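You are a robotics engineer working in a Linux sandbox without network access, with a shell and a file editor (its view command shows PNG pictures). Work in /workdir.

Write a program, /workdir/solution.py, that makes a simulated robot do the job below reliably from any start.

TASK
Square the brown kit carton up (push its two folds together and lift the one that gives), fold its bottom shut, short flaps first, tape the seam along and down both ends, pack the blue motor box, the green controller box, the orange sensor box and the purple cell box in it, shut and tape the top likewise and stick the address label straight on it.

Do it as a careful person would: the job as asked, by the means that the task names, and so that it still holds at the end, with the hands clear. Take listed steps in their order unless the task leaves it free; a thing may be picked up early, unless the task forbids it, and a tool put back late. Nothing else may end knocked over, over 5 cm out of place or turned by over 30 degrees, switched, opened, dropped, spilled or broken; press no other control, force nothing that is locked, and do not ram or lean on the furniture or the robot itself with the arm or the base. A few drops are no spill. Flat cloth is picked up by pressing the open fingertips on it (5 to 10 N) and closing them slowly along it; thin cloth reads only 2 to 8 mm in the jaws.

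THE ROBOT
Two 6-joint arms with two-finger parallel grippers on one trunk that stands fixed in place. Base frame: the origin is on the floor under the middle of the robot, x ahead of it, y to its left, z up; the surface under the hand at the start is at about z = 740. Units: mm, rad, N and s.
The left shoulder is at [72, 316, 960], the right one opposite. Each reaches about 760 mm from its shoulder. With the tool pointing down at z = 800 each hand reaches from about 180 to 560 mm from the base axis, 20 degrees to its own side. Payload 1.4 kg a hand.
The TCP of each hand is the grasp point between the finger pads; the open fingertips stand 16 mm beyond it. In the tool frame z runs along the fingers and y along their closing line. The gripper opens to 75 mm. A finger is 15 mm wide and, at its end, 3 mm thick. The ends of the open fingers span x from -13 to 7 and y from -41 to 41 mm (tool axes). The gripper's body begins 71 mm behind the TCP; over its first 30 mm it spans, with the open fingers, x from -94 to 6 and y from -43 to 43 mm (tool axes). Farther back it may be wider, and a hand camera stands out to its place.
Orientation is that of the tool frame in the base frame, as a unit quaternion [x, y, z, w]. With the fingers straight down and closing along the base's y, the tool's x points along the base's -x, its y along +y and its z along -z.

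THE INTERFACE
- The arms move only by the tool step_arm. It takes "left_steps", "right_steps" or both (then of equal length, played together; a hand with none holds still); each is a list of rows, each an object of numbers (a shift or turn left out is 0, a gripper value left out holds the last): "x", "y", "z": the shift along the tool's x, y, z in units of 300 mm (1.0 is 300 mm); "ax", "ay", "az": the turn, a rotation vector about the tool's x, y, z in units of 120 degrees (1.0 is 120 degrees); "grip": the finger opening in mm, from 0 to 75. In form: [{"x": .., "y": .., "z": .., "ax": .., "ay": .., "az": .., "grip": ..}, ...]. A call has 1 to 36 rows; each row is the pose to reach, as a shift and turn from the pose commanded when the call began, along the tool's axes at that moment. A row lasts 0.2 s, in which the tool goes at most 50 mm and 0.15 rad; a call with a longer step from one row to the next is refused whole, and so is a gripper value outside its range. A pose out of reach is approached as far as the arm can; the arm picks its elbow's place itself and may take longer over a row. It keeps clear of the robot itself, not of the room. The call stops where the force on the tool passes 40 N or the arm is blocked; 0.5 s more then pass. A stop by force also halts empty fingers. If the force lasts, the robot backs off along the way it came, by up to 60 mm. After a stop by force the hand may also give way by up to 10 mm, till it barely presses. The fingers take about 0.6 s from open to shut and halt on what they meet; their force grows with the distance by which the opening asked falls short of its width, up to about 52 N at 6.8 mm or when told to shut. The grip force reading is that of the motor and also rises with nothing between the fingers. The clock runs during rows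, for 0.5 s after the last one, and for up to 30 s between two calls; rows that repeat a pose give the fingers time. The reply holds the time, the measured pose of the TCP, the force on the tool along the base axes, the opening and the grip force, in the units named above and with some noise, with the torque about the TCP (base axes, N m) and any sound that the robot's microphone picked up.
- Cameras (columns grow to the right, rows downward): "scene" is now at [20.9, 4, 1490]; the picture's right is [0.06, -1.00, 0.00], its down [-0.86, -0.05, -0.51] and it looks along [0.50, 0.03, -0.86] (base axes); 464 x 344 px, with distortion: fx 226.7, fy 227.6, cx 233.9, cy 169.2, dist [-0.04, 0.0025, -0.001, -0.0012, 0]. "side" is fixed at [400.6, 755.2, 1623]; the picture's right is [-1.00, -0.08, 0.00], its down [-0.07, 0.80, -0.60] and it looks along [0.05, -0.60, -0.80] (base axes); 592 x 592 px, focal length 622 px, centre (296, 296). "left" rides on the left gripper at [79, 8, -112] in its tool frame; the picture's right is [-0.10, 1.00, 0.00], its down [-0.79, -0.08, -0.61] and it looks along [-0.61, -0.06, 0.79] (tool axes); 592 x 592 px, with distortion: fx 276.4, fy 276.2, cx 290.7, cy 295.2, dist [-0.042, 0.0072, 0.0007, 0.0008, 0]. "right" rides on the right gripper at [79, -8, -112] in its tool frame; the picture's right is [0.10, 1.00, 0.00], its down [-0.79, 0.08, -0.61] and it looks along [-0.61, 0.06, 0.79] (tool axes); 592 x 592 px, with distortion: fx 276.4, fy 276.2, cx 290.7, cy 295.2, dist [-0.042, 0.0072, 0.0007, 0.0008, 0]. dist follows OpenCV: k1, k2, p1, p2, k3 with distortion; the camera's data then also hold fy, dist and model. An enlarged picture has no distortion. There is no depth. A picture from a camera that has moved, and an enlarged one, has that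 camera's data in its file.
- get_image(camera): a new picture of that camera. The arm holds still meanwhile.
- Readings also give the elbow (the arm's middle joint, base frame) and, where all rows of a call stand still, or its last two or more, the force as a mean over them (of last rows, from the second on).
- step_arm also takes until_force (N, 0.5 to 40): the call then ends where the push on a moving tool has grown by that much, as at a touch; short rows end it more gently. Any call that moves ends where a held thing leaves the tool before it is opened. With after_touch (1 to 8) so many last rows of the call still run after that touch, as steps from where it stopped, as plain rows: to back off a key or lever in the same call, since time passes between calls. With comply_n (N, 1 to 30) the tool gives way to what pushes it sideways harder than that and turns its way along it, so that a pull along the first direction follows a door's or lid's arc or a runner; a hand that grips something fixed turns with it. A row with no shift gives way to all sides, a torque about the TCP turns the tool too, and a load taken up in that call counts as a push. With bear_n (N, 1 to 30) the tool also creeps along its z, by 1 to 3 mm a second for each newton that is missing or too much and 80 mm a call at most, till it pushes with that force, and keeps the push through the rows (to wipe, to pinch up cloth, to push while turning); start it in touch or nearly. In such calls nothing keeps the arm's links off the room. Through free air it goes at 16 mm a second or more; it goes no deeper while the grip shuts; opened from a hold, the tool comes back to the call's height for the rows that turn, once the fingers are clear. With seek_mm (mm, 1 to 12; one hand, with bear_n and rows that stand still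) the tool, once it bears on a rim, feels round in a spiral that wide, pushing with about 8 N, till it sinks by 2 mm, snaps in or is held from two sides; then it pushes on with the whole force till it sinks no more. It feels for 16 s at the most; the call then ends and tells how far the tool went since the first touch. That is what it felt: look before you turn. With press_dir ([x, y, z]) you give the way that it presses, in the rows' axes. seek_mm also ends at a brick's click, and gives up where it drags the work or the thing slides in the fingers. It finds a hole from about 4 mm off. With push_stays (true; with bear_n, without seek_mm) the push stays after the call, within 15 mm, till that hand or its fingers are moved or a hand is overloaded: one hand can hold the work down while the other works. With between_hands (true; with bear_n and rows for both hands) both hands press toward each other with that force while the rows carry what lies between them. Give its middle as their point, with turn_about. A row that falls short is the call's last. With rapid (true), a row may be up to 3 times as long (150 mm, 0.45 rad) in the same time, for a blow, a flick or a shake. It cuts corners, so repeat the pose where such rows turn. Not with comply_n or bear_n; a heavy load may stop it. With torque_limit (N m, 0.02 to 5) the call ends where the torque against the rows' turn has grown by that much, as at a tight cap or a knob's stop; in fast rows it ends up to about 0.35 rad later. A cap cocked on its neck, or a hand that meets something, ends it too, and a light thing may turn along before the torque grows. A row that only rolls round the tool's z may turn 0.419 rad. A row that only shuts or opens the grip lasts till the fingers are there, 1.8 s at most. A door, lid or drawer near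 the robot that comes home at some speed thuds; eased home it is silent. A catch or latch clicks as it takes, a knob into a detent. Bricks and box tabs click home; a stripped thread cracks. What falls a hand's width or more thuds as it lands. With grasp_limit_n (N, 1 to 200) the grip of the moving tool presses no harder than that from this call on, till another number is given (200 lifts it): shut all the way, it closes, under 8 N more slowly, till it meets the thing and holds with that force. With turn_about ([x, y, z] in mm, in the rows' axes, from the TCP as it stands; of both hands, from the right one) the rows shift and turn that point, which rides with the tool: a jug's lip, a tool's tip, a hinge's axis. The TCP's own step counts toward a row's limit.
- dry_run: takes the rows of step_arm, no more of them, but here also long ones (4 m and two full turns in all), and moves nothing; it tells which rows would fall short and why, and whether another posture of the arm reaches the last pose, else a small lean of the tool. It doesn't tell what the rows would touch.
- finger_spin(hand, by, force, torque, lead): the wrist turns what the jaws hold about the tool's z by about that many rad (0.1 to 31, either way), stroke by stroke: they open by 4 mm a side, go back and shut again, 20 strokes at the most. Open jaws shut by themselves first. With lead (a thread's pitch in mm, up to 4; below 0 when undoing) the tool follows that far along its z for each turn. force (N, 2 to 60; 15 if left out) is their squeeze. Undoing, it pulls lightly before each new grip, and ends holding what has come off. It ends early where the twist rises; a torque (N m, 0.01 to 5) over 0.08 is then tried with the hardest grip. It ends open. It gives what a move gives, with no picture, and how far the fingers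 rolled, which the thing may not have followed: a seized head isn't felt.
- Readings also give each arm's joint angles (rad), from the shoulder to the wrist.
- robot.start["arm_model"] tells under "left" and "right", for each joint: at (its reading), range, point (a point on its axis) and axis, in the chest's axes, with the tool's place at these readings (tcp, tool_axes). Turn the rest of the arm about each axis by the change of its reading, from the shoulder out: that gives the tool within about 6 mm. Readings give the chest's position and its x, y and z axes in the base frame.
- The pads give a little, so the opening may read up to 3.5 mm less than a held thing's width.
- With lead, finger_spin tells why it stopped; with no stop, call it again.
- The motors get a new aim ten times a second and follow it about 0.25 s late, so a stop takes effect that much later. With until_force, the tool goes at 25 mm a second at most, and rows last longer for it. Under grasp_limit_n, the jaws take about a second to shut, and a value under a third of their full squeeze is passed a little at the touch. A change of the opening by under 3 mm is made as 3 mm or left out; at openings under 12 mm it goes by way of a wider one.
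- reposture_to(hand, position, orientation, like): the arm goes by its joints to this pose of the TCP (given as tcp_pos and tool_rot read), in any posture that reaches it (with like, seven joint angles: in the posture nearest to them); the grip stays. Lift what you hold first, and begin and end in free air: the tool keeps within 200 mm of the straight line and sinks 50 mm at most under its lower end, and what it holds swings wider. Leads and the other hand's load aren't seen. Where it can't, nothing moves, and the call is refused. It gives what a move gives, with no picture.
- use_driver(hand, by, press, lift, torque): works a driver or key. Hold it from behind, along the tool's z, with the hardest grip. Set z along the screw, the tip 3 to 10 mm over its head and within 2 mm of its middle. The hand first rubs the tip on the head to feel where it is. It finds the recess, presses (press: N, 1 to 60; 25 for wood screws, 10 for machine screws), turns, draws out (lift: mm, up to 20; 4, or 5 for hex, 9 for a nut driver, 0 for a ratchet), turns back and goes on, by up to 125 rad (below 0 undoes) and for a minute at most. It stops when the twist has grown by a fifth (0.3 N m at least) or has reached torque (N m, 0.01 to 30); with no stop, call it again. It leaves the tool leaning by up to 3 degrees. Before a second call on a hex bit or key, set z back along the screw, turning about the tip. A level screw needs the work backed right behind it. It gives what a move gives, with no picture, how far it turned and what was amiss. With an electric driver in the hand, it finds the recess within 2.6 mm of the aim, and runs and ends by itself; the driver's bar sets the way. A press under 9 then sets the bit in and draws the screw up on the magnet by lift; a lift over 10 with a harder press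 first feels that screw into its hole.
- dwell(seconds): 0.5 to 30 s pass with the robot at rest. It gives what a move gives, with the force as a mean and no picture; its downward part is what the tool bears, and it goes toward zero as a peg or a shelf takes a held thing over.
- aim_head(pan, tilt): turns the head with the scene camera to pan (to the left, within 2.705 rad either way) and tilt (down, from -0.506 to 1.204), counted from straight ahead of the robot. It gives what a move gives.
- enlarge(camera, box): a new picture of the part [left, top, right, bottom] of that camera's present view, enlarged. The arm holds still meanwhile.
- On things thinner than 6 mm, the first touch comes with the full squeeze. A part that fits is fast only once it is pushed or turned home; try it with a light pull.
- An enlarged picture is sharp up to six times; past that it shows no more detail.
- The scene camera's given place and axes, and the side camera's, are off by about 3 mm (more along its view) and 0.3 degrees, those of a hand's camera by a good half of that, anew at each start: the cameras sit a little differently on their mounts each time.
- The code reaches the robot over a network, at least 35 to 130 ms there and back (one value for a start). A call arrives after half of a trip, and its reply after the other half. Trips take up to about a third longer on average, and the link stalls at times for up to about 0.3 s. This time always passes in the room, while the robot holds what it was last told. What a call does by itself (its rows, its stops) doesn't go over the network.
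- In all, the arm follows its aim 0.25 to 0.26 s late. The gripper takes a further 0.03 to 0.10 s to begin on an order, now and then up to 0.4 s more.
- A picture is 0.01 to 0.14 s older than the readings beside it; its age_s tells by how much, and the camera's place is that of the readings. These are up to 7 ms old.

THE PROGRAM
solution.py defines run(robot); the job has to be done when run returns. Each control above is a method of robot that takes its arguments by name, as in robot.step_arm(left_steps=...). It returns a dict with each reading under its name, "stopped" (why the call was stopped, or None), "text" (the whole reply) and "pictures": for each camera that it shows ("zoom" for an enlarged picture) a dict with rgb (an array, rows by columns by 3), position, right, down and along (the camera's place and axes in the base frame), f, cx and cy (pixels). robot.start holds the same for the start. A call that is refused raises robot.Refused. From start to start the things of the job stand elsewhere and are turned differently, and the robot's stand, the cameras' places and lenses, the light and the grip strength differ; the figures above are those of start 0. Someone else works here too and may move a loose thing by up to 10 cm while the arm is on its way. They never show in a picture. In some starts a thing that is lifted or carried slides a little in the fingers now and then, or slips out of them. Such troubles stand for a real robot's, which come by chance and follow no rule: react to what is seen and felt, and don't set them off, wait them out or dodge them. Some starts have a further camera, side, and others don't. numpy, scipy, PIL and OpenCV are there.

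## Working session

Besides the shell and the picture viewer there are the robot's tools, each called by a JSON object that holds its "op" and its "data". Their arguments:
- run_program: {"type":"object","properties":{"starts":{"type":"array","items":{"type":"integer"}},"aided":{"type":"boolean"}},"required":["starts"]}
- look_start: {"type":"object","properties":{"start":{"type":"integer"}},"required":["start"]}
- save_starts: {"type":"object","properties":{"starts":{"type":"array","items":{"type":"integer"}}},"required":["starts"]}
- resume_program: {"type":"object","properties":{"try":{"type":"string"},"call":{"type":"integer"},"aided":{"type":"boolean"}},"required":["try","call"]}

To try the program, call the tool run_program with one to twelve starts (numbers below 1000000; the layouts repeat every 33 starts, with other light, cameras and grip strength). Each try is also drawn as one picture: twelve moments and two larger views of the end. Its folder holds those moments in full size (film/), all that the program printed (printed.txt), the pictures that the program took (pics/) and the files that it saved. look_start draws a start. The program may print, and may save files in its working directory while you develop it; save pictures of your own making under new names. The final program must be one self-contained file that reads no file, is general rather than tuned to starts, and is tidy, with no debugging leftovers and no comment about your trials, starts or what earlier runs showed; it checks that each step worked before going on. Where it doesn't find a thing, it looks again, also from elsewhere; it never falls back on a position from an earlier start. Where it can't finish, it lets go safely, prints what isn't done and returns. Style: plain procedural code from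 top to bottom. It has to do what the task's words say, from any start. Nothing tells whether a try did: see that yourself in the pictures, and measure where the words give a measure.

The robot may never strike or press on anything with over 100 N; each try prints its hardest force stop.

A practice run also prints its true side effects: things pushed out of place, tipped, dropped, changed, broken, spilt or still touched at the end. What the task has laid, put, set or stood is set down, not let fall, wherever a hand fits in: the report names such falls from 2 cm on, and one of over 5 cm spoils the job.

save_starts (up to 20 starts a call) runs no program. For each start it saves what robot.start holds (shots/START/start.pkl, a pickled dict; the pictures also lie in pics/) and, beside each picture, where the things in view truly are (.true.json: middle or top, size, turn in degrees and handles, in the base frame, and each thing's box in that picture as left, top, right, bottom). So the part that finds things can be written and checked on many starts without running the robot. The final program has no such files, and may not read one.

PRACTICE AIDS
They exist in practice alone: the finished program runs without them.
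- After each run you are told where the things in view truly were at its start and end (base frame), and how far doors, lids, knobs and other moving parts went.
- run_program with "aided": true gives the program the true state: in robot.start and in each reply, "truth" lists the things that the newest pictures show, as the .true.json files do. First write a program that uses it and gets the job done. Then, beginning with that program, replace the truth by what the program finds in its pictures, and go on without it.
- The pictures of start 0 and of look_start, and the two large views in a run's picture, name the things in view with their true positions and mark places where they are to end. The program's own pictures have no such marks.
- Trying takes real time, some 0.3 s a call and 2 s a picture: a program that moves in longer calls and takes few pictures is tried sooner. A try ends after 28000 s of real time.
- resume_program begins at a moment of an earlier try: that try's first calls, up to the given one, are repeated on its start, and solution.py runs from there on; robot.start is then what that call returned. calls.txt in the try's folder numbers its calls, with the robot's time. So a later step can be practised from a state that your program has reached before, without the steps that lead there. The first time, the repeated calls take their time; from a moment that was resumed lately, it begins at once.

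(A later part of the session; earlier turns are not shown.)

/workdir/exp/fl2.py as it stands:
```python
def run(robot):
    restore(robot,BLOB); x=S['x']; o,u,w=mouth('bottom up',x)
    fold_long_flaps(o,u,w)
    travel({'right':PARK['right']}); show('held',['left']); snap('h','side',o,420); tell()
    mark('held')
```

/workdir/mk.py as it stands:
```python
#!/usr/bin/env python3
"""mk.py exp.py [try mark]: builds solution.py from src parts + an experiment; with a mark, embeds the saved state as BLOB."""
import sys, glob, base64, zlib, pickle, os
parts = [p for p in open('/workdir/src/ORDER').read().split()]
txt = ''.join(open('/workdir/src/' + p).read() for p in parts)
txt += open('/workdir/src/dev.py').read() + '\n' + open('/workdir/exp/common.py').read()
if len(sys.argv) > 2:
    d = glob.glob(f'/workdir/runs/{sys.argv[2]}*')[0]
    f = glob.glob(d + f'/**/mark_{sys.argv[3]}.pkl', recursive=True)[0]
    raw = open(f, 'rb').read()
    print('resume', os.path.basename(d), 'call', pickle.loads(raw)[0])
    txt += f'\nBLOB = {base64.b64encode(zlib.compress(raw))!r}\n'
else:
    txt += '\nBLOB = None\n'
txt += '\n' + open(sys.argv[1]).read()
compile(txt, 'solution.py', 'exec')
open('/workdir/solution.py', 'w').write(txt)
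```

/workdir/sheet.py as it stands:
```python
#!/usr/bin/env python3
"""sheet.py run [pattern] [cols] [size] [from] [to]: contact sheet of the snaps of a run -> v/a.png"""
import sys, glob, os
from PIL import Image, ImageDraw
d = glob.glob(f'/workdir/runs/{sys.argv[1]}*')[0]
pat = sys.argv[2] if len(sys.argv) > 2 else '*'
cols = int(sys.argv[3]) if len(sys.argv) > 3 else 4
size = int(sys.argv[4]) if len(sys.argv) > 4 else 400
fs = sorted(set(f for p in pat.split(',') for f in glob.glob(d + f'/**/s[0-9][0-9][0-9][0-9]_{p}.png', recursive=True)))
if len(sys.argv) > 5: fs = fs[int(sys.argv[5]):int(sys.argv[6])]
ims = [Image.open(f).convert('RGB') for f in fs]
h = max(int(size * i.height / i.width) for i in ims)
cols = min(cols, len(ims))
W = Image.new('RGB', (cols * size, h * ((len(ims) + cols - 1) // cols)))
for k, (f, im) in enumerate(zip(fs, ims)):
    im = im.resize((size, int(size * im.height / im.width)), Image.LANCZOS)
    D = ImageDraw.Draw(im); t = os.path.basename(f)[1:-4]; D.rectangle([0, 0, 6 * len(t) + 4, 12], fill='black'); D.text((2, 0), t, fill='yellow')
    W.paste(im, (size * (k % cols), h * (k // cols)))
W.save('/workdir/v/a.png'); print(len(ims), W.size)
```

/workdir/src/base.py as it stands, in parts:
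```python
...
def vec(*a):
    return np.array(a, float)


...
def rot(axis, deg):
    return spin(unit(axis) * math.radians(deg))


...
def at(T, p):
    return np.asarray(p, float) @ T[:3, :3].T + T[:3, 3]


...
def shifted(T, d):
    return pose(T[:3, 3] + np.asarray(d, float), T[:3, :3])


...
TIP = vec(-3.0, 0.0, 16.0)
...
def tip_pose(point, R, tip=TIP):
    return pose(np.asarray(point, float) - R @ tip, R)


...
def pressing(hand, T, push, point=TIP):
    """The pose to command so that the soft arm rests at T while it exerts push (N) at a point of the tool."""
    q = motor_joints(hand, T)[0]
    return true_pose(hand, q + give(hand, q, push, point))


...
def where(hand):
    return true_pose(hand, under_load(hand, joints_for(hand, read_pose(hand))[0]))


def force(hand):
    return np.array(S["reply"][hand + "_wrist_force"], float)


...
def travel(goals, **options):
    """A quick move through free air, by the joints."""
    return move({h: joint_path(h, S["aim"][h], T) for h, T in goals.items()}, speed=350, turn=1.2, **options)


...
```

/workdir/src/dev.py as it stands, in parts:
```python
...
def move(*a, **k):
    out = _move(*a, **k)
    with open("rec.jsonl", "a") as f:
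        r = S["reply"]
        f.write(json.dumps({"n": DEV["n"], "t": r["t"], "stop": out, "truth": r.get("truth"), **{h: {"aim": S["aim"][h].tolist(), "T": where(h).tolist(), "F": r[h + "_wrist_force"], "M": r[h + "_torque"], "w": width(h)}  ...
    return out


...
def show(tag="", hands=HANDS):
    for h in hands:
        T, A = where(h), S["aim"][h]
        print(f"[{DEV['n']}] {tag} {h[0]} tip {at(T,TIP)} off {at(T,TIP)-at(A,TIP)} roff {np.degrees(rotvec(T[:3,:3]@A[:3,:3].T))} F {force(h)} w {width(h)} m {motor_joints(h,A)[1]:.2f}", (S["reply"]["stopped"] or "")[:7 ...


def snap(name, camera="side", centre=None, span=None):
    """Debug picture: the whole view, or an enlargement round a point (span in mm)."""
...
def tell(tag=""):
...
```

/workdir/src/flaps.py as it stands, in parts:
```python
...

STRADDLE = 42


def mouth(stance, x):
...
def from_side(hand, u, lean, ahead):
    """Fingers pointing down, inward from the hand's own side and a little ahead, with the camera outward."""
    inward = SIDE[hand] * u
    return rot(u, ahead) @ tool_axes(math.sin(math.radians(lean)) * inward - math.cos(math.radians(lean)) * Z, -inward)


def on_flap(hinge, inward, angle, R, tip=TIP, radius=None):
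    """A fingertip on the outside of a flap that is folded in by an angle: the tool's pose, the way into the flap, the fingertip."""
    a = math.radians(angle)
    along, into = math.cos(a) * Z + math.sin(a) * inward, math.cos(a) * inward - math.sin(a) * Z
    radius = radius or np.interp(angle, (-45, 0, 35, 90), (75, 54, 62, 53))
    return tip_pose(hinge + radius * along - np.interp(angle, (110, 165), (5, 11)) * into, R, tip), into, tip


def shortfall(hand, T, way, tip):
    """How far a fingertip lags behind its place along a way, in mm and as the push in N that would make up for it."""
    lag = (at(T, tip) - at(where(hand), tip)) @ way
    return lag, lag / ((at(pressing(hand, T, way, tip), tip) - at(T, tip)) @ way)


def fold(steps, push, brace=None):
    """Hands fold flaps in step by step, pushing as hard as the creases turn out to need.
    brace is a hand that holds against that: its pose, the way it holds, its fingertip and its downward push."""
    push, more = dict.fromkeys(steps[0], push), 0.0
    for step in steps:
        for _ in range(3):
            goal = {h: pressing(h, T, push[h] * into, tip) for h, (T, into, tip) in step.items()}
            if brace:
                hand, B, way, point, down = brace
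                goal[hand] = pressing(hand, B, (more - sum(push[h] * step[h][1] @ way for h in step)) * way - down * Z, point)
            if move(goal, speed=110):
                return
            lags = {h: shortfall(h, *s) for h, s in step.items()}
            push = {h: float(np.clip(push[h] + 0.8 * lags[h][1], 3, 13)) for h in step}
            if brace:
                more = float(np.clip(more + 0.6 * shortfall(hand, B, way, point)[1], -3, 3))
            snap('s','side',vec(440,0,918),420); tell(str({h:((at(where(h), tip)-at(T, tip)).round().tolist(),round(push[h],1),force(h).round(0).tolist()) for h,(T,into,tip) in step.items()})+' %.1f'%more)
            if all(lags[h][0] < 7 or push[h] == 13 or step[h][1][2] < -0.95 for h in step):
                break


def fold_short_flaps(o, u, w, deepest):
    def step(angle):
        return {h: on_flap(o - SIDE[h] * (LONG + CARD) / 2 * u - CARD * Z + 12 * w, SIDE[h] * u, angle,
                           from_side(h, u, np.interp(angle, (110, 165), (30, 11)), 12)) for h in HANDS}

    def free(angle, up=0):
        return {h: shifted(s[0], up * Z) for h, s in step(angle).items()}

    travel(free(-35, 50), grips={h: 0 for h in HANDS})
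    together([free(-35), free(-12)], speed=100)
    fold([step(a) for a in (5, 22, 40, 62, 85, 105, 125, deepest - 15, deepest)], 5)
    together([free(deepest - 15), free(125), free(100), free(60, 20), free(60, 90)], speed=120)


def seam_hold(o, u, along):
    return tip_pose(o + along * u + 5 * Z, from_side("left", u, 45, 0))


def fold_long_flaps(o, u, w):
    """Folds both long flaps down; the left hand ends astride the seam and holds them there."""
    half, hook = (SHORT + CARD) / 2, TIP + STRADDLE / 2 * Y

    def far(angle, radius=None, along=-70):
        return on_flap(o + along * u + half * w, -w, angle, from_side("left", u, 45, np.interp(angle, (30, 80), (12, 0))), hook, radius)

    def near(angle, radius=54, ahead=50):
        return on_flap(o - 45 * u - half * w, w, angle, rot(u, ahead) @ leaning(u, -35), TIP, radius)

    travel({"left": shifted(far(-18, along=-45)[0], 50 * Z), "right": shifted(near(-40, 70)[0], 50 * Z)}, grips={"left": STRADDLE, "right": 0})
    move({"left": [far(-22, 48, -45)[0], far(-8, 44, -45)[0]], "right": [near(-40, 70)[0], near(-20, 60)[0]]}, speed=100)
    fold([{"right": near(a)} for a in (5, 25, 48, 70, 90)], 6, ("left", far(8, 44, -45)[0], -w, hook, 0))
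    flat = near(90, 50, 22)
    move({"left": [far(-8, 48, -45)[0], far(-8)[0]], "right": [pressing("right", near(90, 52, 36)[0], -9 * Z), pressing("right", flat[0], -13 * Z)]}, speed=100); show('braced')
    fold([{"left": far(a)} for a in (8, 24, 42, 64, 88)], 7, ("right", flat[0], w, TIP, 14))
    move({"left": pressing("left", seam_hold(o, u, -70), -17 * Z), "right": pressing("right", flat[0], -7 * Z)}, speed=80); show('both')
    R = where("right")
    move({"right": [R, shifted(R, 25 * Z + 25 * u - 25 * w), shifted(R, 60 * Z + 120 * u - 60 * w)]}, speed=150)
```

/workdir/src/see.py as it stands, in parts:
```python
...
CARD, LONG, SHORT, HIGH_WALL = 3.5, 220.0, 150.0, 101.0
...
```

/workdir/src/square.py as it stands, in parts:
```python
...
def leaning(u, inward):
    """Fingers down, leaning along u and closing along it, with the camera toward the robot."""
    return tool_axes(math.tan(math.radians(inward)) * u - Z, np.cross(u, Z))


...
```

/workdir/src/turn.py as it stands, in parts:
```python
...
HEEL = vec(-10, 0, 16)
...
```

```bash
cd /workdir; cat runs/059_start45/out.txt; ./sheet.py 059 '*' 5 300; cat runs/056_start45/out.txt
```

```text
[148] {'right': ([7.0, -1.0, 11.0], 5.1, [-7.0, -0.0, 2.0])} -0.8 carton ([360.0, -1.0, 866.0], -88.0, 90) bbf=8.9 bw=92.6 fbf=14.4 lbf=99.5 ltf=1.2 lw=87.4 rbf=99.2 rw=87.4
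[150] {'right': ([-5.0, 1.0, -2.0], 5.9, [-9.0, -2.0, 1.0])} -0.7 carton ([372.0, 2.0, 866.0], -88.0, 90) bbf=10.3 bw=92.6 fbf=14.0 lbf=99.5 ltf=1.2 lw=87.4 rbf=99.2
[152] {'right': ([-23.0, -1.0, -22.0], 5.7, [-8.0, 0.0, 2.0])} 0.2 carton ([384.0, 4.0, 866.0], -88.0, 88) bbf=11.8 bw=92.6 fbf=9.8 ftf=-1.5 lbf=99.5 ltf=1.2 lw=87.4 rbf=99.2 rw=87.4
[154] {'right': ([-27.0, -2.0, -19.0], 4.7, [-10.0, -4.0, 6.0])} 1.8 carton ([396.0, 2.0, 866.0], -84.0, 88) bbf=12.2 bw=92.6 fbf=12.0 ftf=-3.1 lbf=99.5 ltf=1.2 lw=87.4 rbf=99.2 rw=87.4
[156] {'right': ([-27.0, 4.0, -4.0], 4.4, [-7.0, -3.0, 9.0])} 3.0 carton ([401.0, 7.0, 866.0], -84.0, 88) bbf=13.2 bw=92.6 fbf=12.7 ftf=-4.6 lbf=99.5 ltf=1.2 lw=87.4 rbf=99.2 rw=87.4
[157] braced l tip [527.8  76.7 963.1] off [15.6  5.3 -7. ] roff [ 1.7 -2.6  1.3] F [ 0.8 -0.3 -3.5] w 42.8 m 0.51 
[157] braced r tip [400.1  51.7 921.9] off [22.5 50.2 74.1] roff [ 12.4 -10.2   4.7] F [-5.4 -0.7 12.4] w 0.0 m 0.84 
[159] {'left': ([16.0, 5.0, -4.0], 8.6, [16.0, -2.0, 1.0])} 1.4 carton ([406.0, 7.0, 866.0], -83.0, 89) bbf=24.8 bw=87.6 fbf=37.9 ftf=-6.1 lbf=99.5 ltf=1.2 lw=92.5 rbf=99.2 rw=92.5
[161] {'left': ([8.0, 5.0, -5.0], 9.3, [11.0, -0.0, 0.0])} 2.3 carton ([413.0, 8.0, 866.0], -83.0, 90) bbf=40.8 bw=87.6 fbf=35.9 ftf=-9.4 lbf=99.5 ltf=1.2 lw=92.4 rbf=99.2 rw=92.5
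[163] {'left': ([2.0, 3.0, 1.0], 9.5, [11.0, 1.0, 6.0])} 2.0 carton ([434.0, 5.0, 866.0], -74.0, 90) bbf=22.5 bw=92.6 fbf=26.0 ftf=-10.2 lbf=99.5 ltf=1.2 lw=87.4 rbf=99.2 rw=87.4
[165] {'left': ([19.0, 3.0, 10.0], 11.2, [14.0, -1.0, 10.0])} 1.7 carton ([433.0, 5.0, 866.0], -74.0, 90) bbf=22.5 bw=92.6 fbf=26.1 ftf=-9.7 lbf=99.5 ltf=1.2 lw=87.4 rbf=99.2 rw=87.4
[167] {'left': ([19.0, 2.0, 11.0], 12.9, [15.0, -0.0, 10.0])} 1.5 carton ([433.0, 5.0, 866.0], -74.0, 90) bbf=22.5 bw=92.6 fbf=26.1 ftf=-9.5 lbf=99.5 ltf=1.2 lw=87.4 rbf=99.2 rw=87.4
[169] both l tip [463.8  79.7 941.6] off [ 68.8 -33.9  89.1] roff [-11.8 -20.9  -1.1] F [ 1.8  1.2 22.7] w 41.2 m 0.62 
[169] both r tip [405.8  40.2 912.7] off [ 8.6 16.9 32.5] roff [ 3.3 -5.5  2.3] F [-6.9 -0.1  6.5] w 0.0 m 0.81 
[171] held l tip [378.7 112.1 860.5] off [-16.4  -1.6   7.9] roff [-1.2  2.2 -0.2] F [-0.2  0.6  2.8] w 42.3 m 0.62 
[172]  carton ([344.0, 63.0, 866.0], -66.0, 90) bbf=16.7 bw=92.6 fbf=13.8 ftf=1.4 lbf=128.6 ltf=1.1 lw=87.4 rbf=98.7
== mark held call 172 t 207.2
11 (1500, 900)
[148] {'right': ([6.0, -0.0, 10.0], 5.1, [-8.0, -4.0, 1.0])} carton ([361.0, 2.0, 866.0], -88.0, 90) bbf=9.3 bw=92.6 fbf=12.9 lbf=99.5 ltf=1.2 lw=87.4 rbf=99.2
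[150] {'right': ([2.0, 3.0, 10.0], 5.7, [-8.0, -2.0, 2.0])} carton ([365.0, 5.0, 866.0], -89.0, 90) bbf=9.8 btf=1.4 bw=92.6 fbf=21.5 lbf=99.5 ltf=1.2 lw=87.4 rbf=99.2
[152] {'right': ([1.0, 4.0, 12.0], 7.2, [-8.0, -1.0, 3.0])} carton ([365.0, 5.0, 866.0], -89.0, 90) bbf=9.8 bw=92.6 fbf=39.2 lbf=99.5 ltf=1.2 lw=87.4 rbf=99.2 rw=87.4
[154] {'right': ([3.0, 5.0, 10.0], 8.2, [-2.0, 1.0, 8.0])} carton ([364.0, 5.0, 866.0], -89.0, 90) bbf=8.1 bw=92.6 fbf=67.8 ftf=1.0 lbf=99.5 ltf=1.2 lw=87.4 rbf=99.2 rw=87.4
[156] {'right': ([-3.0, 3.0, 10.0], 9.0, [-4.0, -2.0, 10.0])} carton ([360.0, 5.0, 866.0], -89.0, 90) bbf=3.1 bw=92.6 fbf=90.5 ftf=3.6 lbf=99.5 ltf=1.2 lw=87.4 rbf=99.2 rw=87.4
[161] held l tip [412.   72.5 908.5] off [ 17.9 -32.6  57.6] roff [-10.5  -6.9  -1.4] F [-0.2  1.6 16.7] w 42.6 m 0.63 
[162]  carton ([288.0, -34.0, 866.0], -84.0, 90) btf=-6.9 bw=87.6 fbf=46.3 ftf=3.7 lbf=130.4 ltf=1.2 lw=92.4 rbf=99.1
== mark held call 162 t 200.3
```

View /workdir/v/a.png

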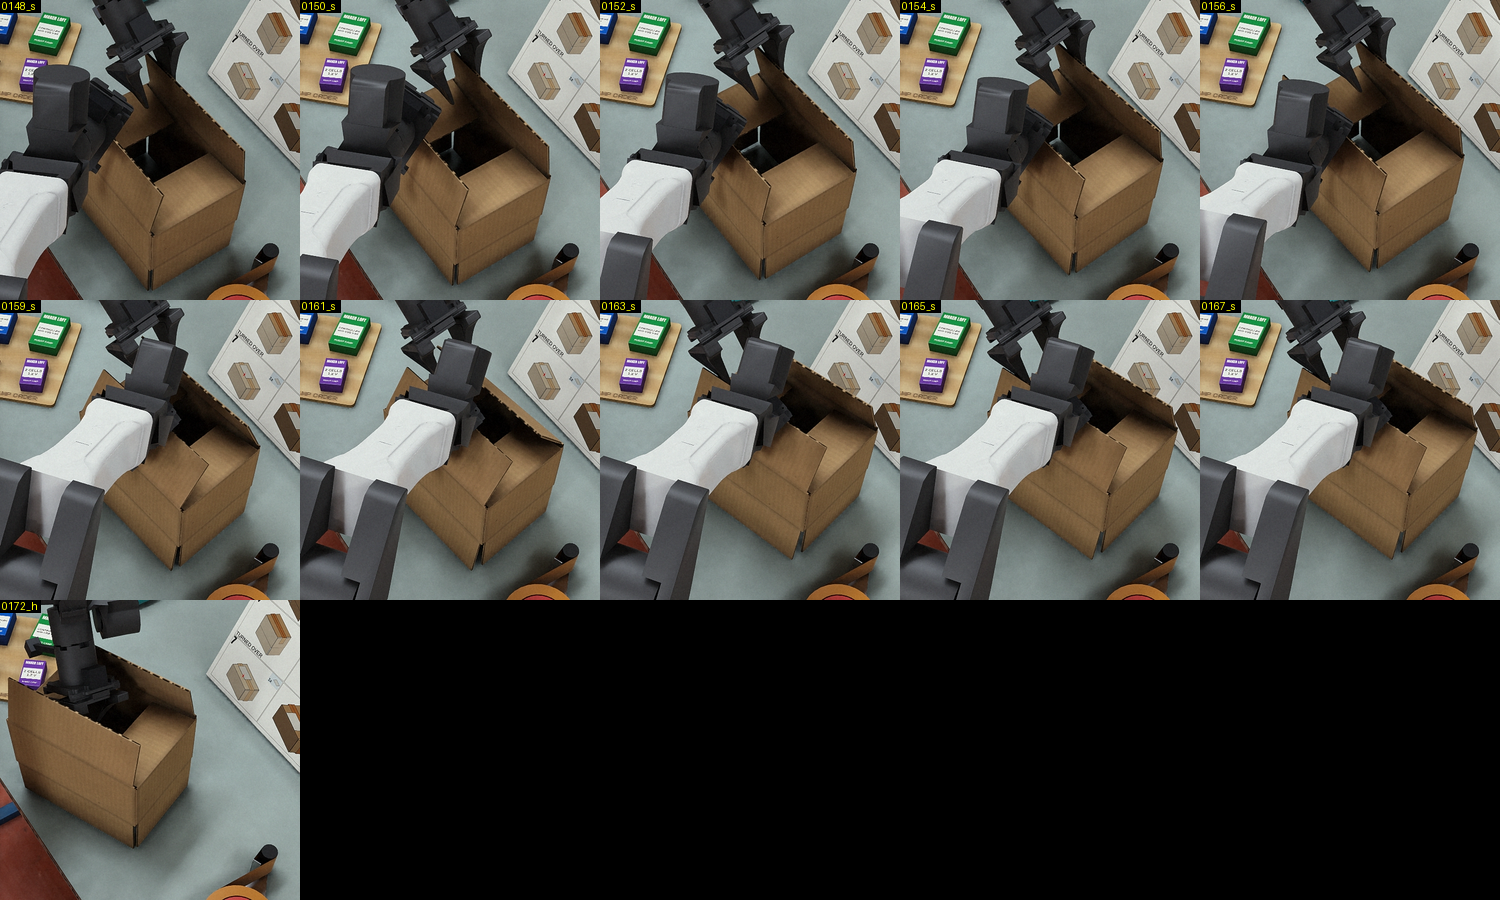

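```bash
cd /workdir; python3 - <<'E'
s=open('src/flaps.py').read()
a=s.index('def fold_long_flaps')
s=s[:a]+'''def fold_long_flaps(o, u, w):
    """Folds both long flaps down; the left hand ends astride the seam and holds them there."""
    half, hook = (SHORT + CARD) / 2, TIP + STRADDLE / 2 * Y

    def far(angle, radius=None, along=-70):
        return on_flap(o + along * u + half * w, -w, angle, from_side("left", u, 45, np.interp(angle, (30, 80), (12, 0))), hook, radius)

    def near(angle, down=0.0, ahead=0.0, up=0.0):
        R = rot(u, np.interp(angle, (45, 90), (0, 22))) @ leaning(u, -35)
        point, radius = (BACK, 77) if angle < 50 else (HEEL, 52)
        T = tip_pose(o - 40 * u - half * w + radius * (rot(-u, angle) @ Z) + (3 + up) * Z, R, point)
        return pressing("right", T, ahead * w - down * Z, point)

    travel({"left": shifted(far(-18, along=-45)[0], 50 * Z), "right": near(0, up=45)}, grips={"left": STRADDLE, "right": 0})
    brace = pressing("left", far(4, 44, -45)[0], -2.5 * w, hook)
    move({"left": [far(-22, 48, -45)[0], far(-8, 44, -45)[0], far(0, 44, -45)[0]], "right": [near(0, up=20), near(0, up=10), near(0)]}, speed=100)
    for step in ((0, 6, 0.5), (14, 12, 2.5), (28, 10, 2.5), (45, 9, 2), (65, 10, 1.5), (90, 13, 0)):
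        move({"left": brace, "right": near(*step)}, speed=90)
        snap('s','side',vec(440,0,918),420); tell(str(step)); show()
    flat = tip_pose(at(where("right"), TIP), near(90)[:3, :3])
    move({"left": [far(-8, 48, -45)[0], far(-8)[0]]}, speed=100); show('braced')
    fold([{"left": far(a)} for a in (8, 24, 42, 64, 88)], 7, ("right", flat, w, TIP, 14))
    move({"left": pressing("left", seam_hold(o, u, -70), -17 * Z), "right": pressing("right", flat, -7 * Z)}, speed=80); show('both')
    R = where("right")
    move({"right": [R, shifted(R, 25 * Z + 25 * u - 25 * w), shifted(R, 60 * Z + 120 * u - 60 * w)]}, speed=150)
'''
s=s.replace('STRADDLE = 42\n','STRADDLE = 42\nBACK = vec(-26, 0, -4)\n')
open('src/flaps.py','w').write(s)
E
./mk.py exp/fl2.py 053 short; ./dry.py -v | head -30
```

```text
resume 053_start45 call 144
145 l m 0.24 q [ 21.  33.  57.  57.  54. -66.] r m 0.25 q [ 26.  27.  59.  73.  68. -57.]
146 l m 0.30 q [ 21.  32.  62.  53.  54. -66.] r m 0.38 q [36. 27. 68. 66. 62. 40.]
147 l m 0.58 q [ 23.  27.  81.  40.  54. -64.] r m 0.52 q [36. 28. 79. 58. 65. 40.]
148 l m 0.59 q [ 23.  26.  82.  42.  53. -64.] r m 0.48 q [34. 34. 75. 60. 69. 38.]
149 l m 0.59 q [ 23.  26.  82.  42.  53. -64.] r m 0.40 q [33. 38. 70. 61. 67. 37.]
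150 l m 0.59 q [ 23.  26.  82.  42.  53. -64.] r m 0.35 q [32. 42. 66. 61. 66. 35.]
151 l m 0.59 q [ 23.  26.  82.  42.  53. -64.] r m 0.46 q [32. 38. 74. 54. 69. 34.]
152 l m 0.59 q [ 23.  26.  82.  42.  53. -64.] r m 0.66 q [32. 33. 86. 45. 73. 32.]
153 l m 0.51 q [ 19.  27.  77.  45.  53. -69.]
154 l m 0.54 q [ 19.  26.  79.  47.  52. -68.] r m 0.93 q [ 30.  25. 122.   6.  81.  27.]
155 l m 0.66 q [ 21.  22.  86.  48.  51. -66.] r m 0.91 q [ 31.  25. 123.  12.  78.  28.]
156 l m 0.74 q [ 21.  19.  91.  45.  52. -65.] r m 0.92 q [ 31.  25. 122.  10.  79.  28.]
157 l m 0.72 q [ 21.  21.  92.  47.  51. -65.] r m 0.92 q [ 31.  25. 122.   9.  79.  28.]
158 l m 0.74 q [ 20.  24.  92.  45.  51. -65.] r m 0.91 q [ 31.  25. 123.  11.  78.  28.]
159 l m 0.66 q [ 20.  28.  97.  50.  58. -64.] r m 0.92 q [ 31.  25. 122.  11.  77.  28.]
160 r m 0.65 q [ 15.  -5. 138.  28.  66.  13.]
161 r m 0.25 q [-33.  -0. 110.  74.  90. -34.]
dry ok, t 22
```

{"op": "resume_program", "data": {"try": "053_start45", "call": 144, "aided": true}}

```text
start 45: the program ran to its end; ended at 208 s after 31 calls; force stops 0; side effects: kit carton back bottom is still touched; picture: runs/060_start45/film.png
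truly, at the start (base frame, mm): brown kit carton middle [479.0, 34.0, 742.0], turned -90.0 degrees; blue motor box middle [431.0, 501.0, 762.0], turned -42.0 degrees; brown kit carton inside top [435.0, 34.0, 818.0], turned -90.0 degrees; green controller box middle [499.0, 429.0, 759.0], turned -49.0 degrees; orange sensor box middle [354.0, 425.0, 760.0], turned -51.0 degrees; purple cell box middle [424.0, 353.0, 759.0], turned -40.0 degrees; address label middle [529.0, -450.0, 815.0], turned -90.0 degrees; red tape gun middle [476.0, -295.0, 769.0], turned 0.0 degrees; label feeder middle [555.0, -450.0, 777.0], turned -90.0 degrees; brown kit carton right bottom flap middle [394.0, -151.0, 744.0], turned to -0.0 degrees (shut 90.0, open 0.0); order board middle [425.0, 425.0, 744.0], turned -45.0 degrees; brown kit carton back bottom flap middle [390.0, -116.0, 751.0], turned to 0.0 degrees (shut 90.0, open 0.0); brown kit carton right wall middle [479.0, -151.0, 744.0], turned to 2.0 degrees (shut 90.0, open 0.0); brown kit carton back wall middle [479.0, -116.0, 751.0], turned to 178.0 degrees (shut 90.0, open 0.0); brown kit carton back top flap middle [568.0, -116.0, 751.0], turned to 0.0 degrees (shut 90.0, open 0.0)
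truly, at the end (base frame, mm): brown kit carton middle [365.0, 1.0, 866.0], turned -89.0 degrees; blue motor box middle [431.0, 501.0, 762.0], turned -42.0 degrees; brown kit carton inside top [442.0, 3.0, 911.0], turned -89.0 degrees; green controller box middle [499.0, 429.0, 759.0], turned -49.0 degrees; orange sensor box middle [354.0, 425.0, 760.0], turned -51.0 degrees; purple cell box middle [424.0, 353.0, 759.0], turned -40.0 degrees; address label middle [529.0, -450.0, 815.0], turned -90.0 degrees; brown kit carton left bottom flap middle [441.0, 80.0, 907.0], turned to 99.5 degrees (shut 90.0, open 0.0); brown kit carton left wall middle [439.0, 118.0, 866.0], turned to 91.9 degrees (shut 90.0, open 0.0); brown kit carton back bottom flap middle [480.0, 9.0, 917.0], turned to 90.6 degrees (shut 90.0, open 0.0); brown kit carton front bottom flap middle [382.0, 2.0, 951.0], turned to 25.8 degrees (shut 90.0, open 0.0); brown kit carton back wall middle [518.0, 10.0, 866.0], turned to 88.1 degrees (shut 90.0, open 0.0); brown kit carton left top flap middle [439.0, 117.0, 782.0], turned to 1.2 degrees (shut 90.0, open 0.0); brown kit carton right bottom flap middle [442.0, -68.0, 907.0], turned to 99.1 degrees (shut 90.0, open 0.0); brown kit carton back top flap middle [520.0, 10.0, 778.0], turned to -1.8 degrees (shut 90.0, open 0.0); brown kit carton front top flap middle [365.0, 1.0, 778.0], turned to 0.5 degrees (shut 90.0, open 0.0)
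truly, parts that move: brown kit carton right bottom flap turns from 90 (shut) to 0 (open) degrees: -0 at the start, -0 to 99.2 on the way, 99.1 at the end; brown kit carton back bottom flap turns from 90 (shut) to 0 (open) degrees: 0 at the start, 0 to 90.6 on the way, 90.6 at the end; brown kit carton right wall turns from 90 (shut) to 0 (open) degrees: 2 at the start, 2 to 91.9 on the way, 91.9 at the end; brown kit carton back wall turns from 90 (shut) to 0 (open) degrees: 178 at the start, 88.1 to 178 on the way, 88.1 at the end; brown kit carton back top flap turns from 90 (shut) to 0 (open) degrees: 0 at the start, -1.8 to 0.8 on the way, -1.8 at the end; brown kit carton left bottom flap turns from 90 (shut) to 0 (open) degrees: 99.5 at the start, 99.5 to 99.5 on the way, 99.5 at the end; brown kit carton front bottom flap turns from 90 (shut) to 0 (open) degrees: 0.1 at the start, 0.1 to 53.2 on the way, 25.8 at the end; brown kit carton left wall turns from 90 (shut) to 0 (open) degrees: 88.9 at the start, 87.4 to 91.9 on the way, 91.9 at the end
```

```bash
cd /workdir; cat runs/060_start45/out.txt; ./sheet.py 060 '*' 4 370
```

```text
[148] (0, 6, 0.5) carton ([362.0, 1.0, 866.0], -89.0, 90) bbf=4.2 bw=92.6 fbf=1.2 lbf=99.5 ltf=1.2 lw=87.4 rbf=99.2 rw=87.4
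[148]  l tip [497.8  44.8 956.4] off [13.9  0.8  4.2] roff [-0.4 -2.7  0.4] F [ 2.2  0.1 -0.5] w 42.6 m 0.58 
[148]  r tip [347.5  53.4 986.1] off [ 6.1 14.1 32.9] roff [ 5.9 -3.3  0.5] F [2.3 1.5 9.5] w 0.0 m 0.52 
[150] (14, 12, 2.5) carton ([363.0, 1.0, 866.0], -89.0, 90) bbf=5.3 bw=92.6 fbf=15.3 lbf=99.5 ltf=1.2 lw=87.4 rbf=99.2 rw=87.4
[150]  l tip [497.3  45.  956.1] off [13.4  1.   3.9] roff [-0.2 -2.6  0.4] F [ 2.6 -0.1 -0.6] w 42.6 m 0.58 
[150]  r tip [368.3  53.7 984.3] off [ 2.2 28.3 61.7] roff [10.7 -4.3  1.5] F [-4.5 -2.  11.4] w 0.0 m 0.47 
[152] (28, 10, 2.5) carton ([362.0, 1.0, 866.0], -89.0, 90) bbf=5.1 bw=92.6 fbf=33.1 lbf=99.5 ltf=1.2 lw=87.4 rbf=99.2 rw=87.4
[152]  l tip [497.2  44.9 956.1] off [13.3  0.9  3.9] roff [-0.2 -2.6  0.4] F [1.7 0.9 0.6] w 42.6 m 0.58 
[152]  r tip [389.1  54.1 974.8] off [ 2.9 23.7 50.9] roff [ 9.  -3.4  1.3] F [-4.3 -2.   6.8] w 0.0 m 0.40 
[154] (45, 9, 2) carton ([365.0, 1.0, 866.0], -89.0, 90) bbf=6.8 bw=92.6 fbf=53.2 lbf=99.5 ltf=1.2 lw=87.4 rbf=99.2 rw=87.4
[154]  l tip [497.3  45.1 956. ] off [13.4  1.1  3.8] roff [-0.3 -2.6  0.6] F [ 2.1  0.5 -1.7] w 42.6 m 0.58 
[154]  r tip [389.4  47.5 943.4] off [-12.5  14.9  29.4] roff [5.  1.5 1.2] F [2.1 2.7 7.1] w 0.0 m 0.34 
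[156] (65, 10, 1.5) carton ([367.0, 1.0, 866.0], -89.0, 90) bbf=8.0 bw=92.5 fbf=50.5 ftf=-1.7 lbf=99.5 ltf=1.2 lw=87.5 rbf=99.2 rw=87.5
[156]  l tip [497.7  45.4 955.9] off [13.8  1.4  3.6] roff [-0.1 -2.6  0.5] F [ 3.5 -0.8 -1.2] w 42.8 m 0.58 
[156]  r tip [380.2  41.6 937.1] off [-20.5  28.1  46.7] roff [8.9 2.5 3. ] F [ 0.2  3.1 10.2] w 0.0 m 0.57 
[158] (90, 13, 0) carton ([373.0, 2.0, 866.0], -89.0, 90) bbf=9.8 bw=92.2 fbf=48.8 ftf=-6.8 lbf=99.5 ltf=1.2 lw=87.8 rbf=99.2 rw=87.8
[158]  l tip [502.3  46.7 956.4] off [18.4  2.7  4.2] roff [ 0.5 -3.7  0.9] F [ 2.8  0.  -1. ] w 42.8 m 0.58 
[158]  r tip [371.2  42.7 923. ] off [ 0.8 47.  79.1] roff [14.8 -2.5  4.2] F [-2.9 -1.7 19.5] w 0.0 m 0.89 
[159] braced l tip [515.9  69.3 966.2] off [ 3.6 -2.1 -3.9] roff [-0.  -0.6  0. ] F [-3.5  0.5 -2.8] w 42.6 m 0.51 
[159] braced r tip [376.6  42.5 921.8] off [ 6.3 46.9 77.9] roff [14.4 -3.9  4. ] F [-5.5 -3.8 17.1] w 0.0 m 0.89 
[161] {'left': ([-1.0, -2.0, -3.0], 6.9, [13.0, -2.0, 2.0])} 0.0 carton ([373.0, 2.0, 866.0], -89.0, 90) bbf=13.4 bw=90.4 fbf=38.0 ftf=-6.4 lbf=99.5 ltf=1.2 lw=89.6 rbf=99.2 rw=89.6
[163] {'left': ([9.0, 1.0, -4.0], 7.5, [11.0, -0.0, 3.0])} 0.3 carton ([370.0, 2.0, 866.0], -89.0, 90) bbf=17.9 bw=89.3 fbf=38.4 ftf=-3.7 lbf=99.5 ltf=1.2 lw=90.7 rbf=99.2 rw=90.7
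[165] {'left': ([11.0, 2.0, -2.0], 8.1, [10.0, -3.0, 4.0])} 0.7 carton ([368.0, 2.0, 866.0], -89.0, 90) bbf=36.5 bw=88.7 fbf=38.5 ftf=-2.2 lbf=99.5 ltf=1.2 lw=91.3 rbf=99.2 rw=91.3
[167] {'left': ([7.0, 3.0, -5.0], 8.2, [7.0, -1.0, 2.0])} 1.1 carton ([368.0, 2.0, 866.0], -89.0, 90) bbf=42.6 bw=88.4 fbf=38.4 ftf=-2.1 lbf=99.5 ltf=1.2 lw=91.6 rbf=99.2 rw=91.6
[169] {'left': ([10.0, 3.0, 2.0], 8.8, [4.0, 0.0, 5.0])} 1.5 carton ([368.0, 2.0, 866.0], -89.0, 90) bbf=61.9 bw=88.4 fbf=38.4 ftf=-2.1 lbf=99.5 ltf=1.2 lw=91.6 rbf=99.2 rw=91.6
[171] {'left': ([13.0, 4.0, 7.0], 9.7, [5.0, 0.0, 10.0])} 1.8 carton ([368.0, 2.0, 866.0], -89.0, 90) bbf=84.1 bw=88.4 fbf=38.4 ftf=-2.1 lbf=99.5 ltf=1.2 lw=91.6 rbf=99.2 rw=91.6
[172] both l tip [453.9  75.4 925.1] off [ 58.8 -38.2  72.5] roff [-12.5 -16.1  -1.9] F [ 5.2  0.1 17.8] w 41.4 m 0.62 
[172] both r tip [363.7  41.3 920.6] off [11.6 22.9 38. ] roff [ 7.  -4.2  1.6] F [-5.2 -2.7  8.1] w 0.0 m 1.04 
[174] held l tip [454.1  74.7 926. ] off [ 59.1 -39.   73.4] roff [-12.7 -16.5  -2.1] F [ 1.   1.1 17.3] w 42.6 m 0.62 
[175]  carton ([365.0, 1.0, 866.0], -89.0, 90) bbf=90.6 btf=-1.8 bw=88.1 fbf=25.8 lbf=99.5 ltf=1.2 lw=91.9 rbf=99.1
== mark held call 175 t 207.5
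13 (1480, 1480)
```

View /workdir/v/a.png

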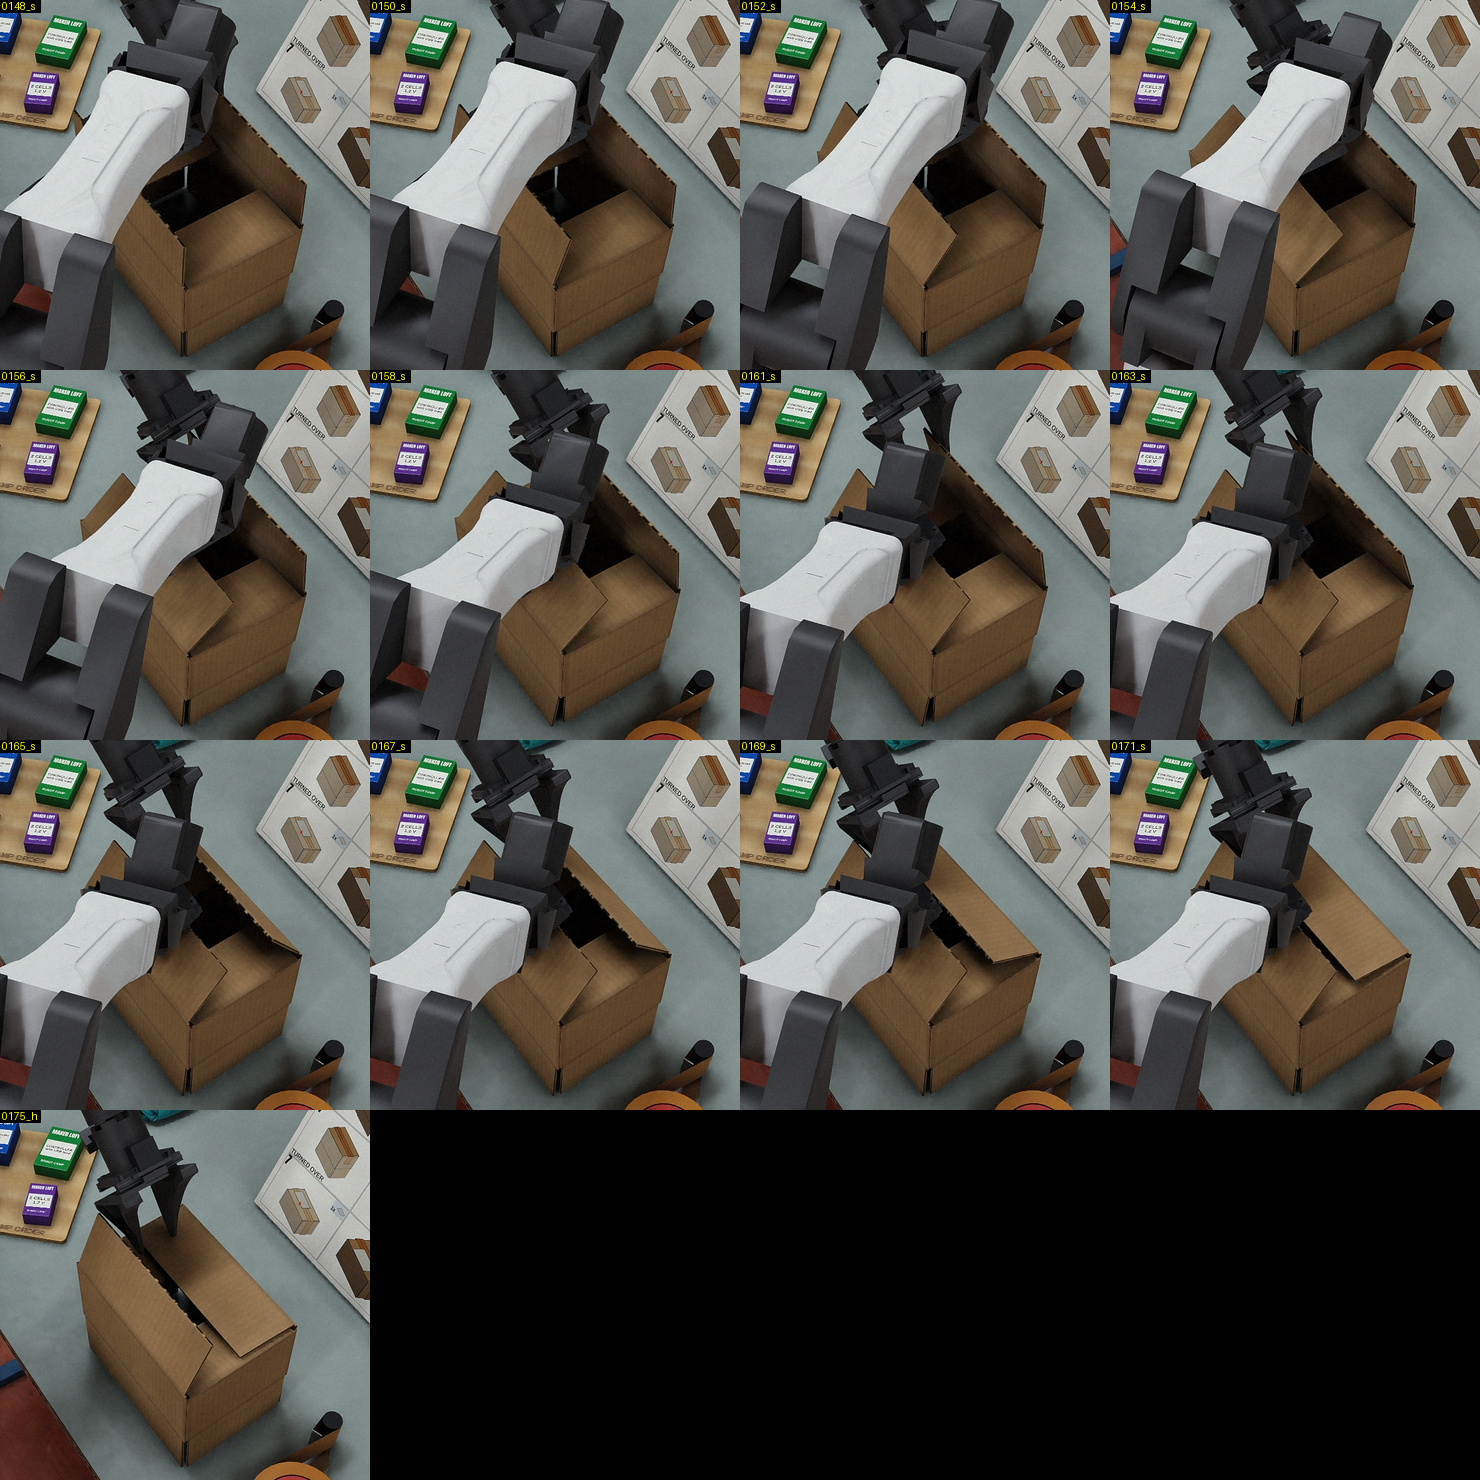

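```bash
cd /workdir; python3 - <<'E'
s=open('src/flaps.py').read()
a=s.index('def on_flap'); b=s.index('def fold_short_flaps'); c=s.index('def fold_long_flaps')
s=s[:a]+'''def on_flap(hinge, inward, angle, R, tip=TIP, radius=None):
    """A fingertip on the outside of a flap that is folded in by an angle: the tool's pose, the fingertip, and the ways into and along the flap."""
    a = math.radians(angle)
    along, into = math.cos(a) * Z + math.sin(a) * inward, math.cos(a) * inward - math.sin(a) * Z
    radius = radius or np.interp(angle, (-45, 0, 35, 90), (75, 54, 62, 53))
    return tip_pose(hinge + radius * along - np.interp(angle, (110, 165), (5, 11)) * into, R, tip), tip, np.array([into, along])


def shortfall(hand, T, tip, ways):
    """How far a fingertip lags behind its place along some ways, in mm and as the pushes in N that would make up for it."""
    lag = ways @ (at(T, tip) - at(where(hand), tip))
    softness = np.array([ways @ (at(pressing(hand, T, way, tip), tip) - at(T, tip)) for way in ways])
    return lag, np.linalg.solve(softness.T, lag)


def fold(steps, push, brace=None):
    """Hands fold flaps in step by step, pushing as hard as the creases turn out to need.
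    brace is a hand that holds against that: its pose, its fingertip, the way it holds and its downward push."""
    push, more = dict.fromkeys(steps[0], vec(push, 0)), 0.0
    for step in steps:
        for _ in range(3):
            goal = {h: pressing(h, T, push[h] @ ways, tip) for h, (T, tip, ways) in step.items()}
            if brace:
                hand, B, point, way, down = brace
                goal[hand] = pressing(hand, B, (more - sum(push[h] @ step[h][2] @ way for h in step)) * way - down * Z, point)
            if move(goal, speed=110):
                return
            lags = {h: shortfall(h, *s) for h, s in step.items()}
            push = {h: np.clip(push[h] + (0.8, 0.5) * lags[h][1], (3, -2), (13, 3)) for h in step}
            if brace:
                more = float(np.clip(more + 0.6 * shortfall(hand, B, point, way[None])[1][0], -3, 3))
            snap('s','side',vec(440,0,918),420); tell(str({h:(lags[h][0].round().tolist(),push[h].round(1).tolist(),force(h).round(0).tolist()) for h in step})+' %.1f'%more)
            if all(lags[h][0].max() < 9 or push[h][0] == 13 or step[h][2][0, 2] < -0.95 for h in step):
                break


'''+s[b:c]+'''def fold_long_flaps(o, u, w):
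    """Folds both long flaps down; the left hand ends astride the seam and holds them there."""
    half, hook = (SHORT + CARD) / 2, TIP + STRADDLE / 2 * Y

    def far(angle, radius=None, along=-70):
        return on_flap(o + along * u + half * w, -w, angle, from_side("left", u, 45, np.interp(angle, (30, 80), (12, 0))), hook, radius)

    def near(angle):
        return on_flap(o - 40 * u - half * w, w, angle, rot(u, np.interp(angle, (30, 60), (0, 22))) @ leaning(u, -35), TIP,
                       np.interp(angle, (45, 90), (60, 52)))

    def on_edge(angle, down=0.0, ahead=0.0, up=0.0):
        T = tip_pose(o - 35 * u - half * w + 77 * (rot(-u, angle) @ Z) + (3 + up) * Z, leaning(u, -35), BACK)
        return pressing("right", T, ahead * w - down * Z, BACK)

    travel({"left": shifted(far(-18, along=-45)[0], 50 * Z), "right": on_edge(0, up=45)}, grips={"left": STRADDLE, "right": 0})
    brace = far(5, 44, -45)[0]
    move({"left": [far(-22, 48, -45)[0], far(-8, 44, -45)[0], far(0, 44, -45)[0], pressing("left", brace, -2.5 * w, hook)],
          "right": [on_edge(0, up=20), on_edge(0, up=10), on_edge(0), on_edge(0, 6, 0.5), on_edge(14, 12, 2.5), on_edge(28, 9, 3)]}, speed=100)
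    tell('edge')
    fold([{"right": near(a)} for a in (45, 66, 90)], 7, ("left", brace, hook, -w, 0))
    flat = near(90)[0]
    move({"left": [far(-8, 48, -45)[0], far(-8)[0]], "right": pressing("right", flat, -13 * Z)}, speed=100); show('braced')
    fold([{"left": far(a)} for a in (8, 24, 42, 64, 88)], 7, ("right", flat, TIP, w, 13))
    move({"left": pressing("left", seam_hold(o, u, -70), -17 * Z), "right": pressing("right", flat, -7 * Z)}, speed=80); show('both')
    R = where("right")
    move({"right": [R, shifted(R, 25 * Z + 25 * u - 25 * w), shifted(R, 60 * Z + 120 * u - 60 * w)]}, speed=150)
'''
open('src/flaps.py','w').write(s)
E
./mk.py exp/fl2.py 053 short; ./dry.py | head -30
```

```text
resume 053_start45 call 144
dry ok, t 22
```

{"op": "resume_program", "data": {"try": "053_start45", "call": 144, "aided": true}}

```text
start 45: the program ran to its end; ended at 206 s after 27 calls; force stops 0; side effects: kit carton back bottom is still touched; kit carton front bottom is still touched; picture: runs/061_start45/film.png
truly, at the start (base frame, mm): brown kit carton middle [479.0, 34.0, 742.0], turned -90.0 degrees; blue motor box middle [431.0, 501.0, 762.0], turned -42.0 degrees; brown kit carton inside top [435.0, 34.0, 818.0], turned -90.0 degrees; green controller box middle [499.0, 429.0, 759.0], turned -49.0 degrees; orange sensor box middle [354.0, 425.0, 760.0], turned -51.0 degrees; purple cell box middle [424.0, 353.0, 759.0], turned -40.0 degrees; address label middle [529.0, -450.0, 815.0], turned -90.0 degrees; red tape gun middle [476.0, -295.0, 769.0], turned 0.0 degrees; label feeder middle [555.0, -450.0, 777.0], turned -90.0 degrees; brown kit carton right bottom flap middle [394.0, -151.0, 744.0], turned to -0.0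 degrees (shut 90.0, open 0.0); order board middle [425.0, 425.0, 744.0], turned -45.0 degrees; brown kit carton back bottom flap middle [390.0, -116.0, 751.0], turned to 0.0 degrees (shut 90.0, open 0.0); brown kit carton right wall middle [479.0, -151.0, 744.0], turned to 2.0 degrees (shut 90.0, open 0.0); brown kit carton back wall middle [479.0, -116.0, 751.0], turned to 178.0 degrees (shut 90.0, open 0.0); brown kit carton back top flap middle [568.0, -116.0, 751.0], turned to 0.0 degrees (shut 90.0, open 0.0)
truly, at the end (base frame, mm): brown kit carton middle [360.0, -1.0, 866.0], turned -88.0 degrees; blue motor box middle [431.0, 501.0, 762.0], turned -42.0 degrees; brown kit carton inside top [437.0, 2.0, 911.0], turned -88.0 degrees; green controller box middle [499.0, 429.0, 759.0], turned -49.0 degrees; orange sensor box middle [354.0, 425.0, 760.0], turned -51.0 degrees; purple cell box middle [424.0, 353.0, 759.0], turned -40.0 degrees; address label middle [529.0, -450.0, 815.0], turned -90.0 degrees; brown kit carton left bottom flap middle [433.0, 74.0, 906.0], turned to 100.4 degrees (shut 90.0, open 0.0); brown kit carton left wall middle [433.0, 112.0, 866.0], turned to 88.4 degrees (shut 90.0, open 0.0); brown kit carton back bottom flap middle [475.0, -1.0, 917.0], turned to 90.7 degrees (shut 90.0, open 0.0); brown kit carton front bottom flap middle [398.0, 1.0, 917.0], turned to 90.7 degrees (shut 90.0, open 0.0); brown kit carton back wall middle [514.0, 0.0, 866.0], turned to 91.6 degrees (shut 90.0, open 0.0); brown kit carton left top flap middle [433.0, 111.0, 781.0], turned to 1.2 degrees (shut 90.0, open 0.0); brown kit carton right bottom flap middle [440.0, -74.0, 907.0], turned to 99.1 degrees (shut 90.0, open 0.0); brown kit carton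 back top flap middle [513.0, 0.0, 778.0], turned to 0.6 degrees (shut 90.0, open 0.0); brown kit carton front top flap middle [363.0, -1.0, 778.0], turned to 4.9 degrees (shut 90.0, open 0.0)
truly, parts that move: brown kit carton right bottom flap turns from 90 (shut) to 0 (open) degrees: -0 at the start, -0 to 99.2 on the way, 99.1 at the end; brown kit carton back bottom flap turns from 90 (shut) to 0 (open) degrees: 0 at the start, 0 to 90.7 on the way, 90.7 at the end; brown kit carton right wall turns from 90 (shut) to 0 (open) degrees: 2 at the start, 2 to 88.9 on the way, 88.4 at the end; brown kit carton back wall turns from 90 (shut) to 0 (open) degrees: 178 at the start, 91.1 to 178 on the way, 91.6 at the end; brown kit carton back top flap turns from 90 (shut) to 0 (open) degrees: 0 at the start, 0 to 0.8 on the way, 0.6 at the end; brown kit carton left bottom flap turns from 90 (shut) to 0 (open) degrees: 99.5 at the start, 99.5 to 100.4 on the way, 100.4 at the end; brown kit carton front bottom flap turns from 90 (shut) to 0 (open) degrees: 0.1 at the start, 0.1 to 90.7 on the way, 90.7 at the end; brown kit carton left wall turns from 90 (shut) to 0 (open) degrees: 88.9 at the start, 88.3 to 88.9 on the way, 88.4 at the end
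```

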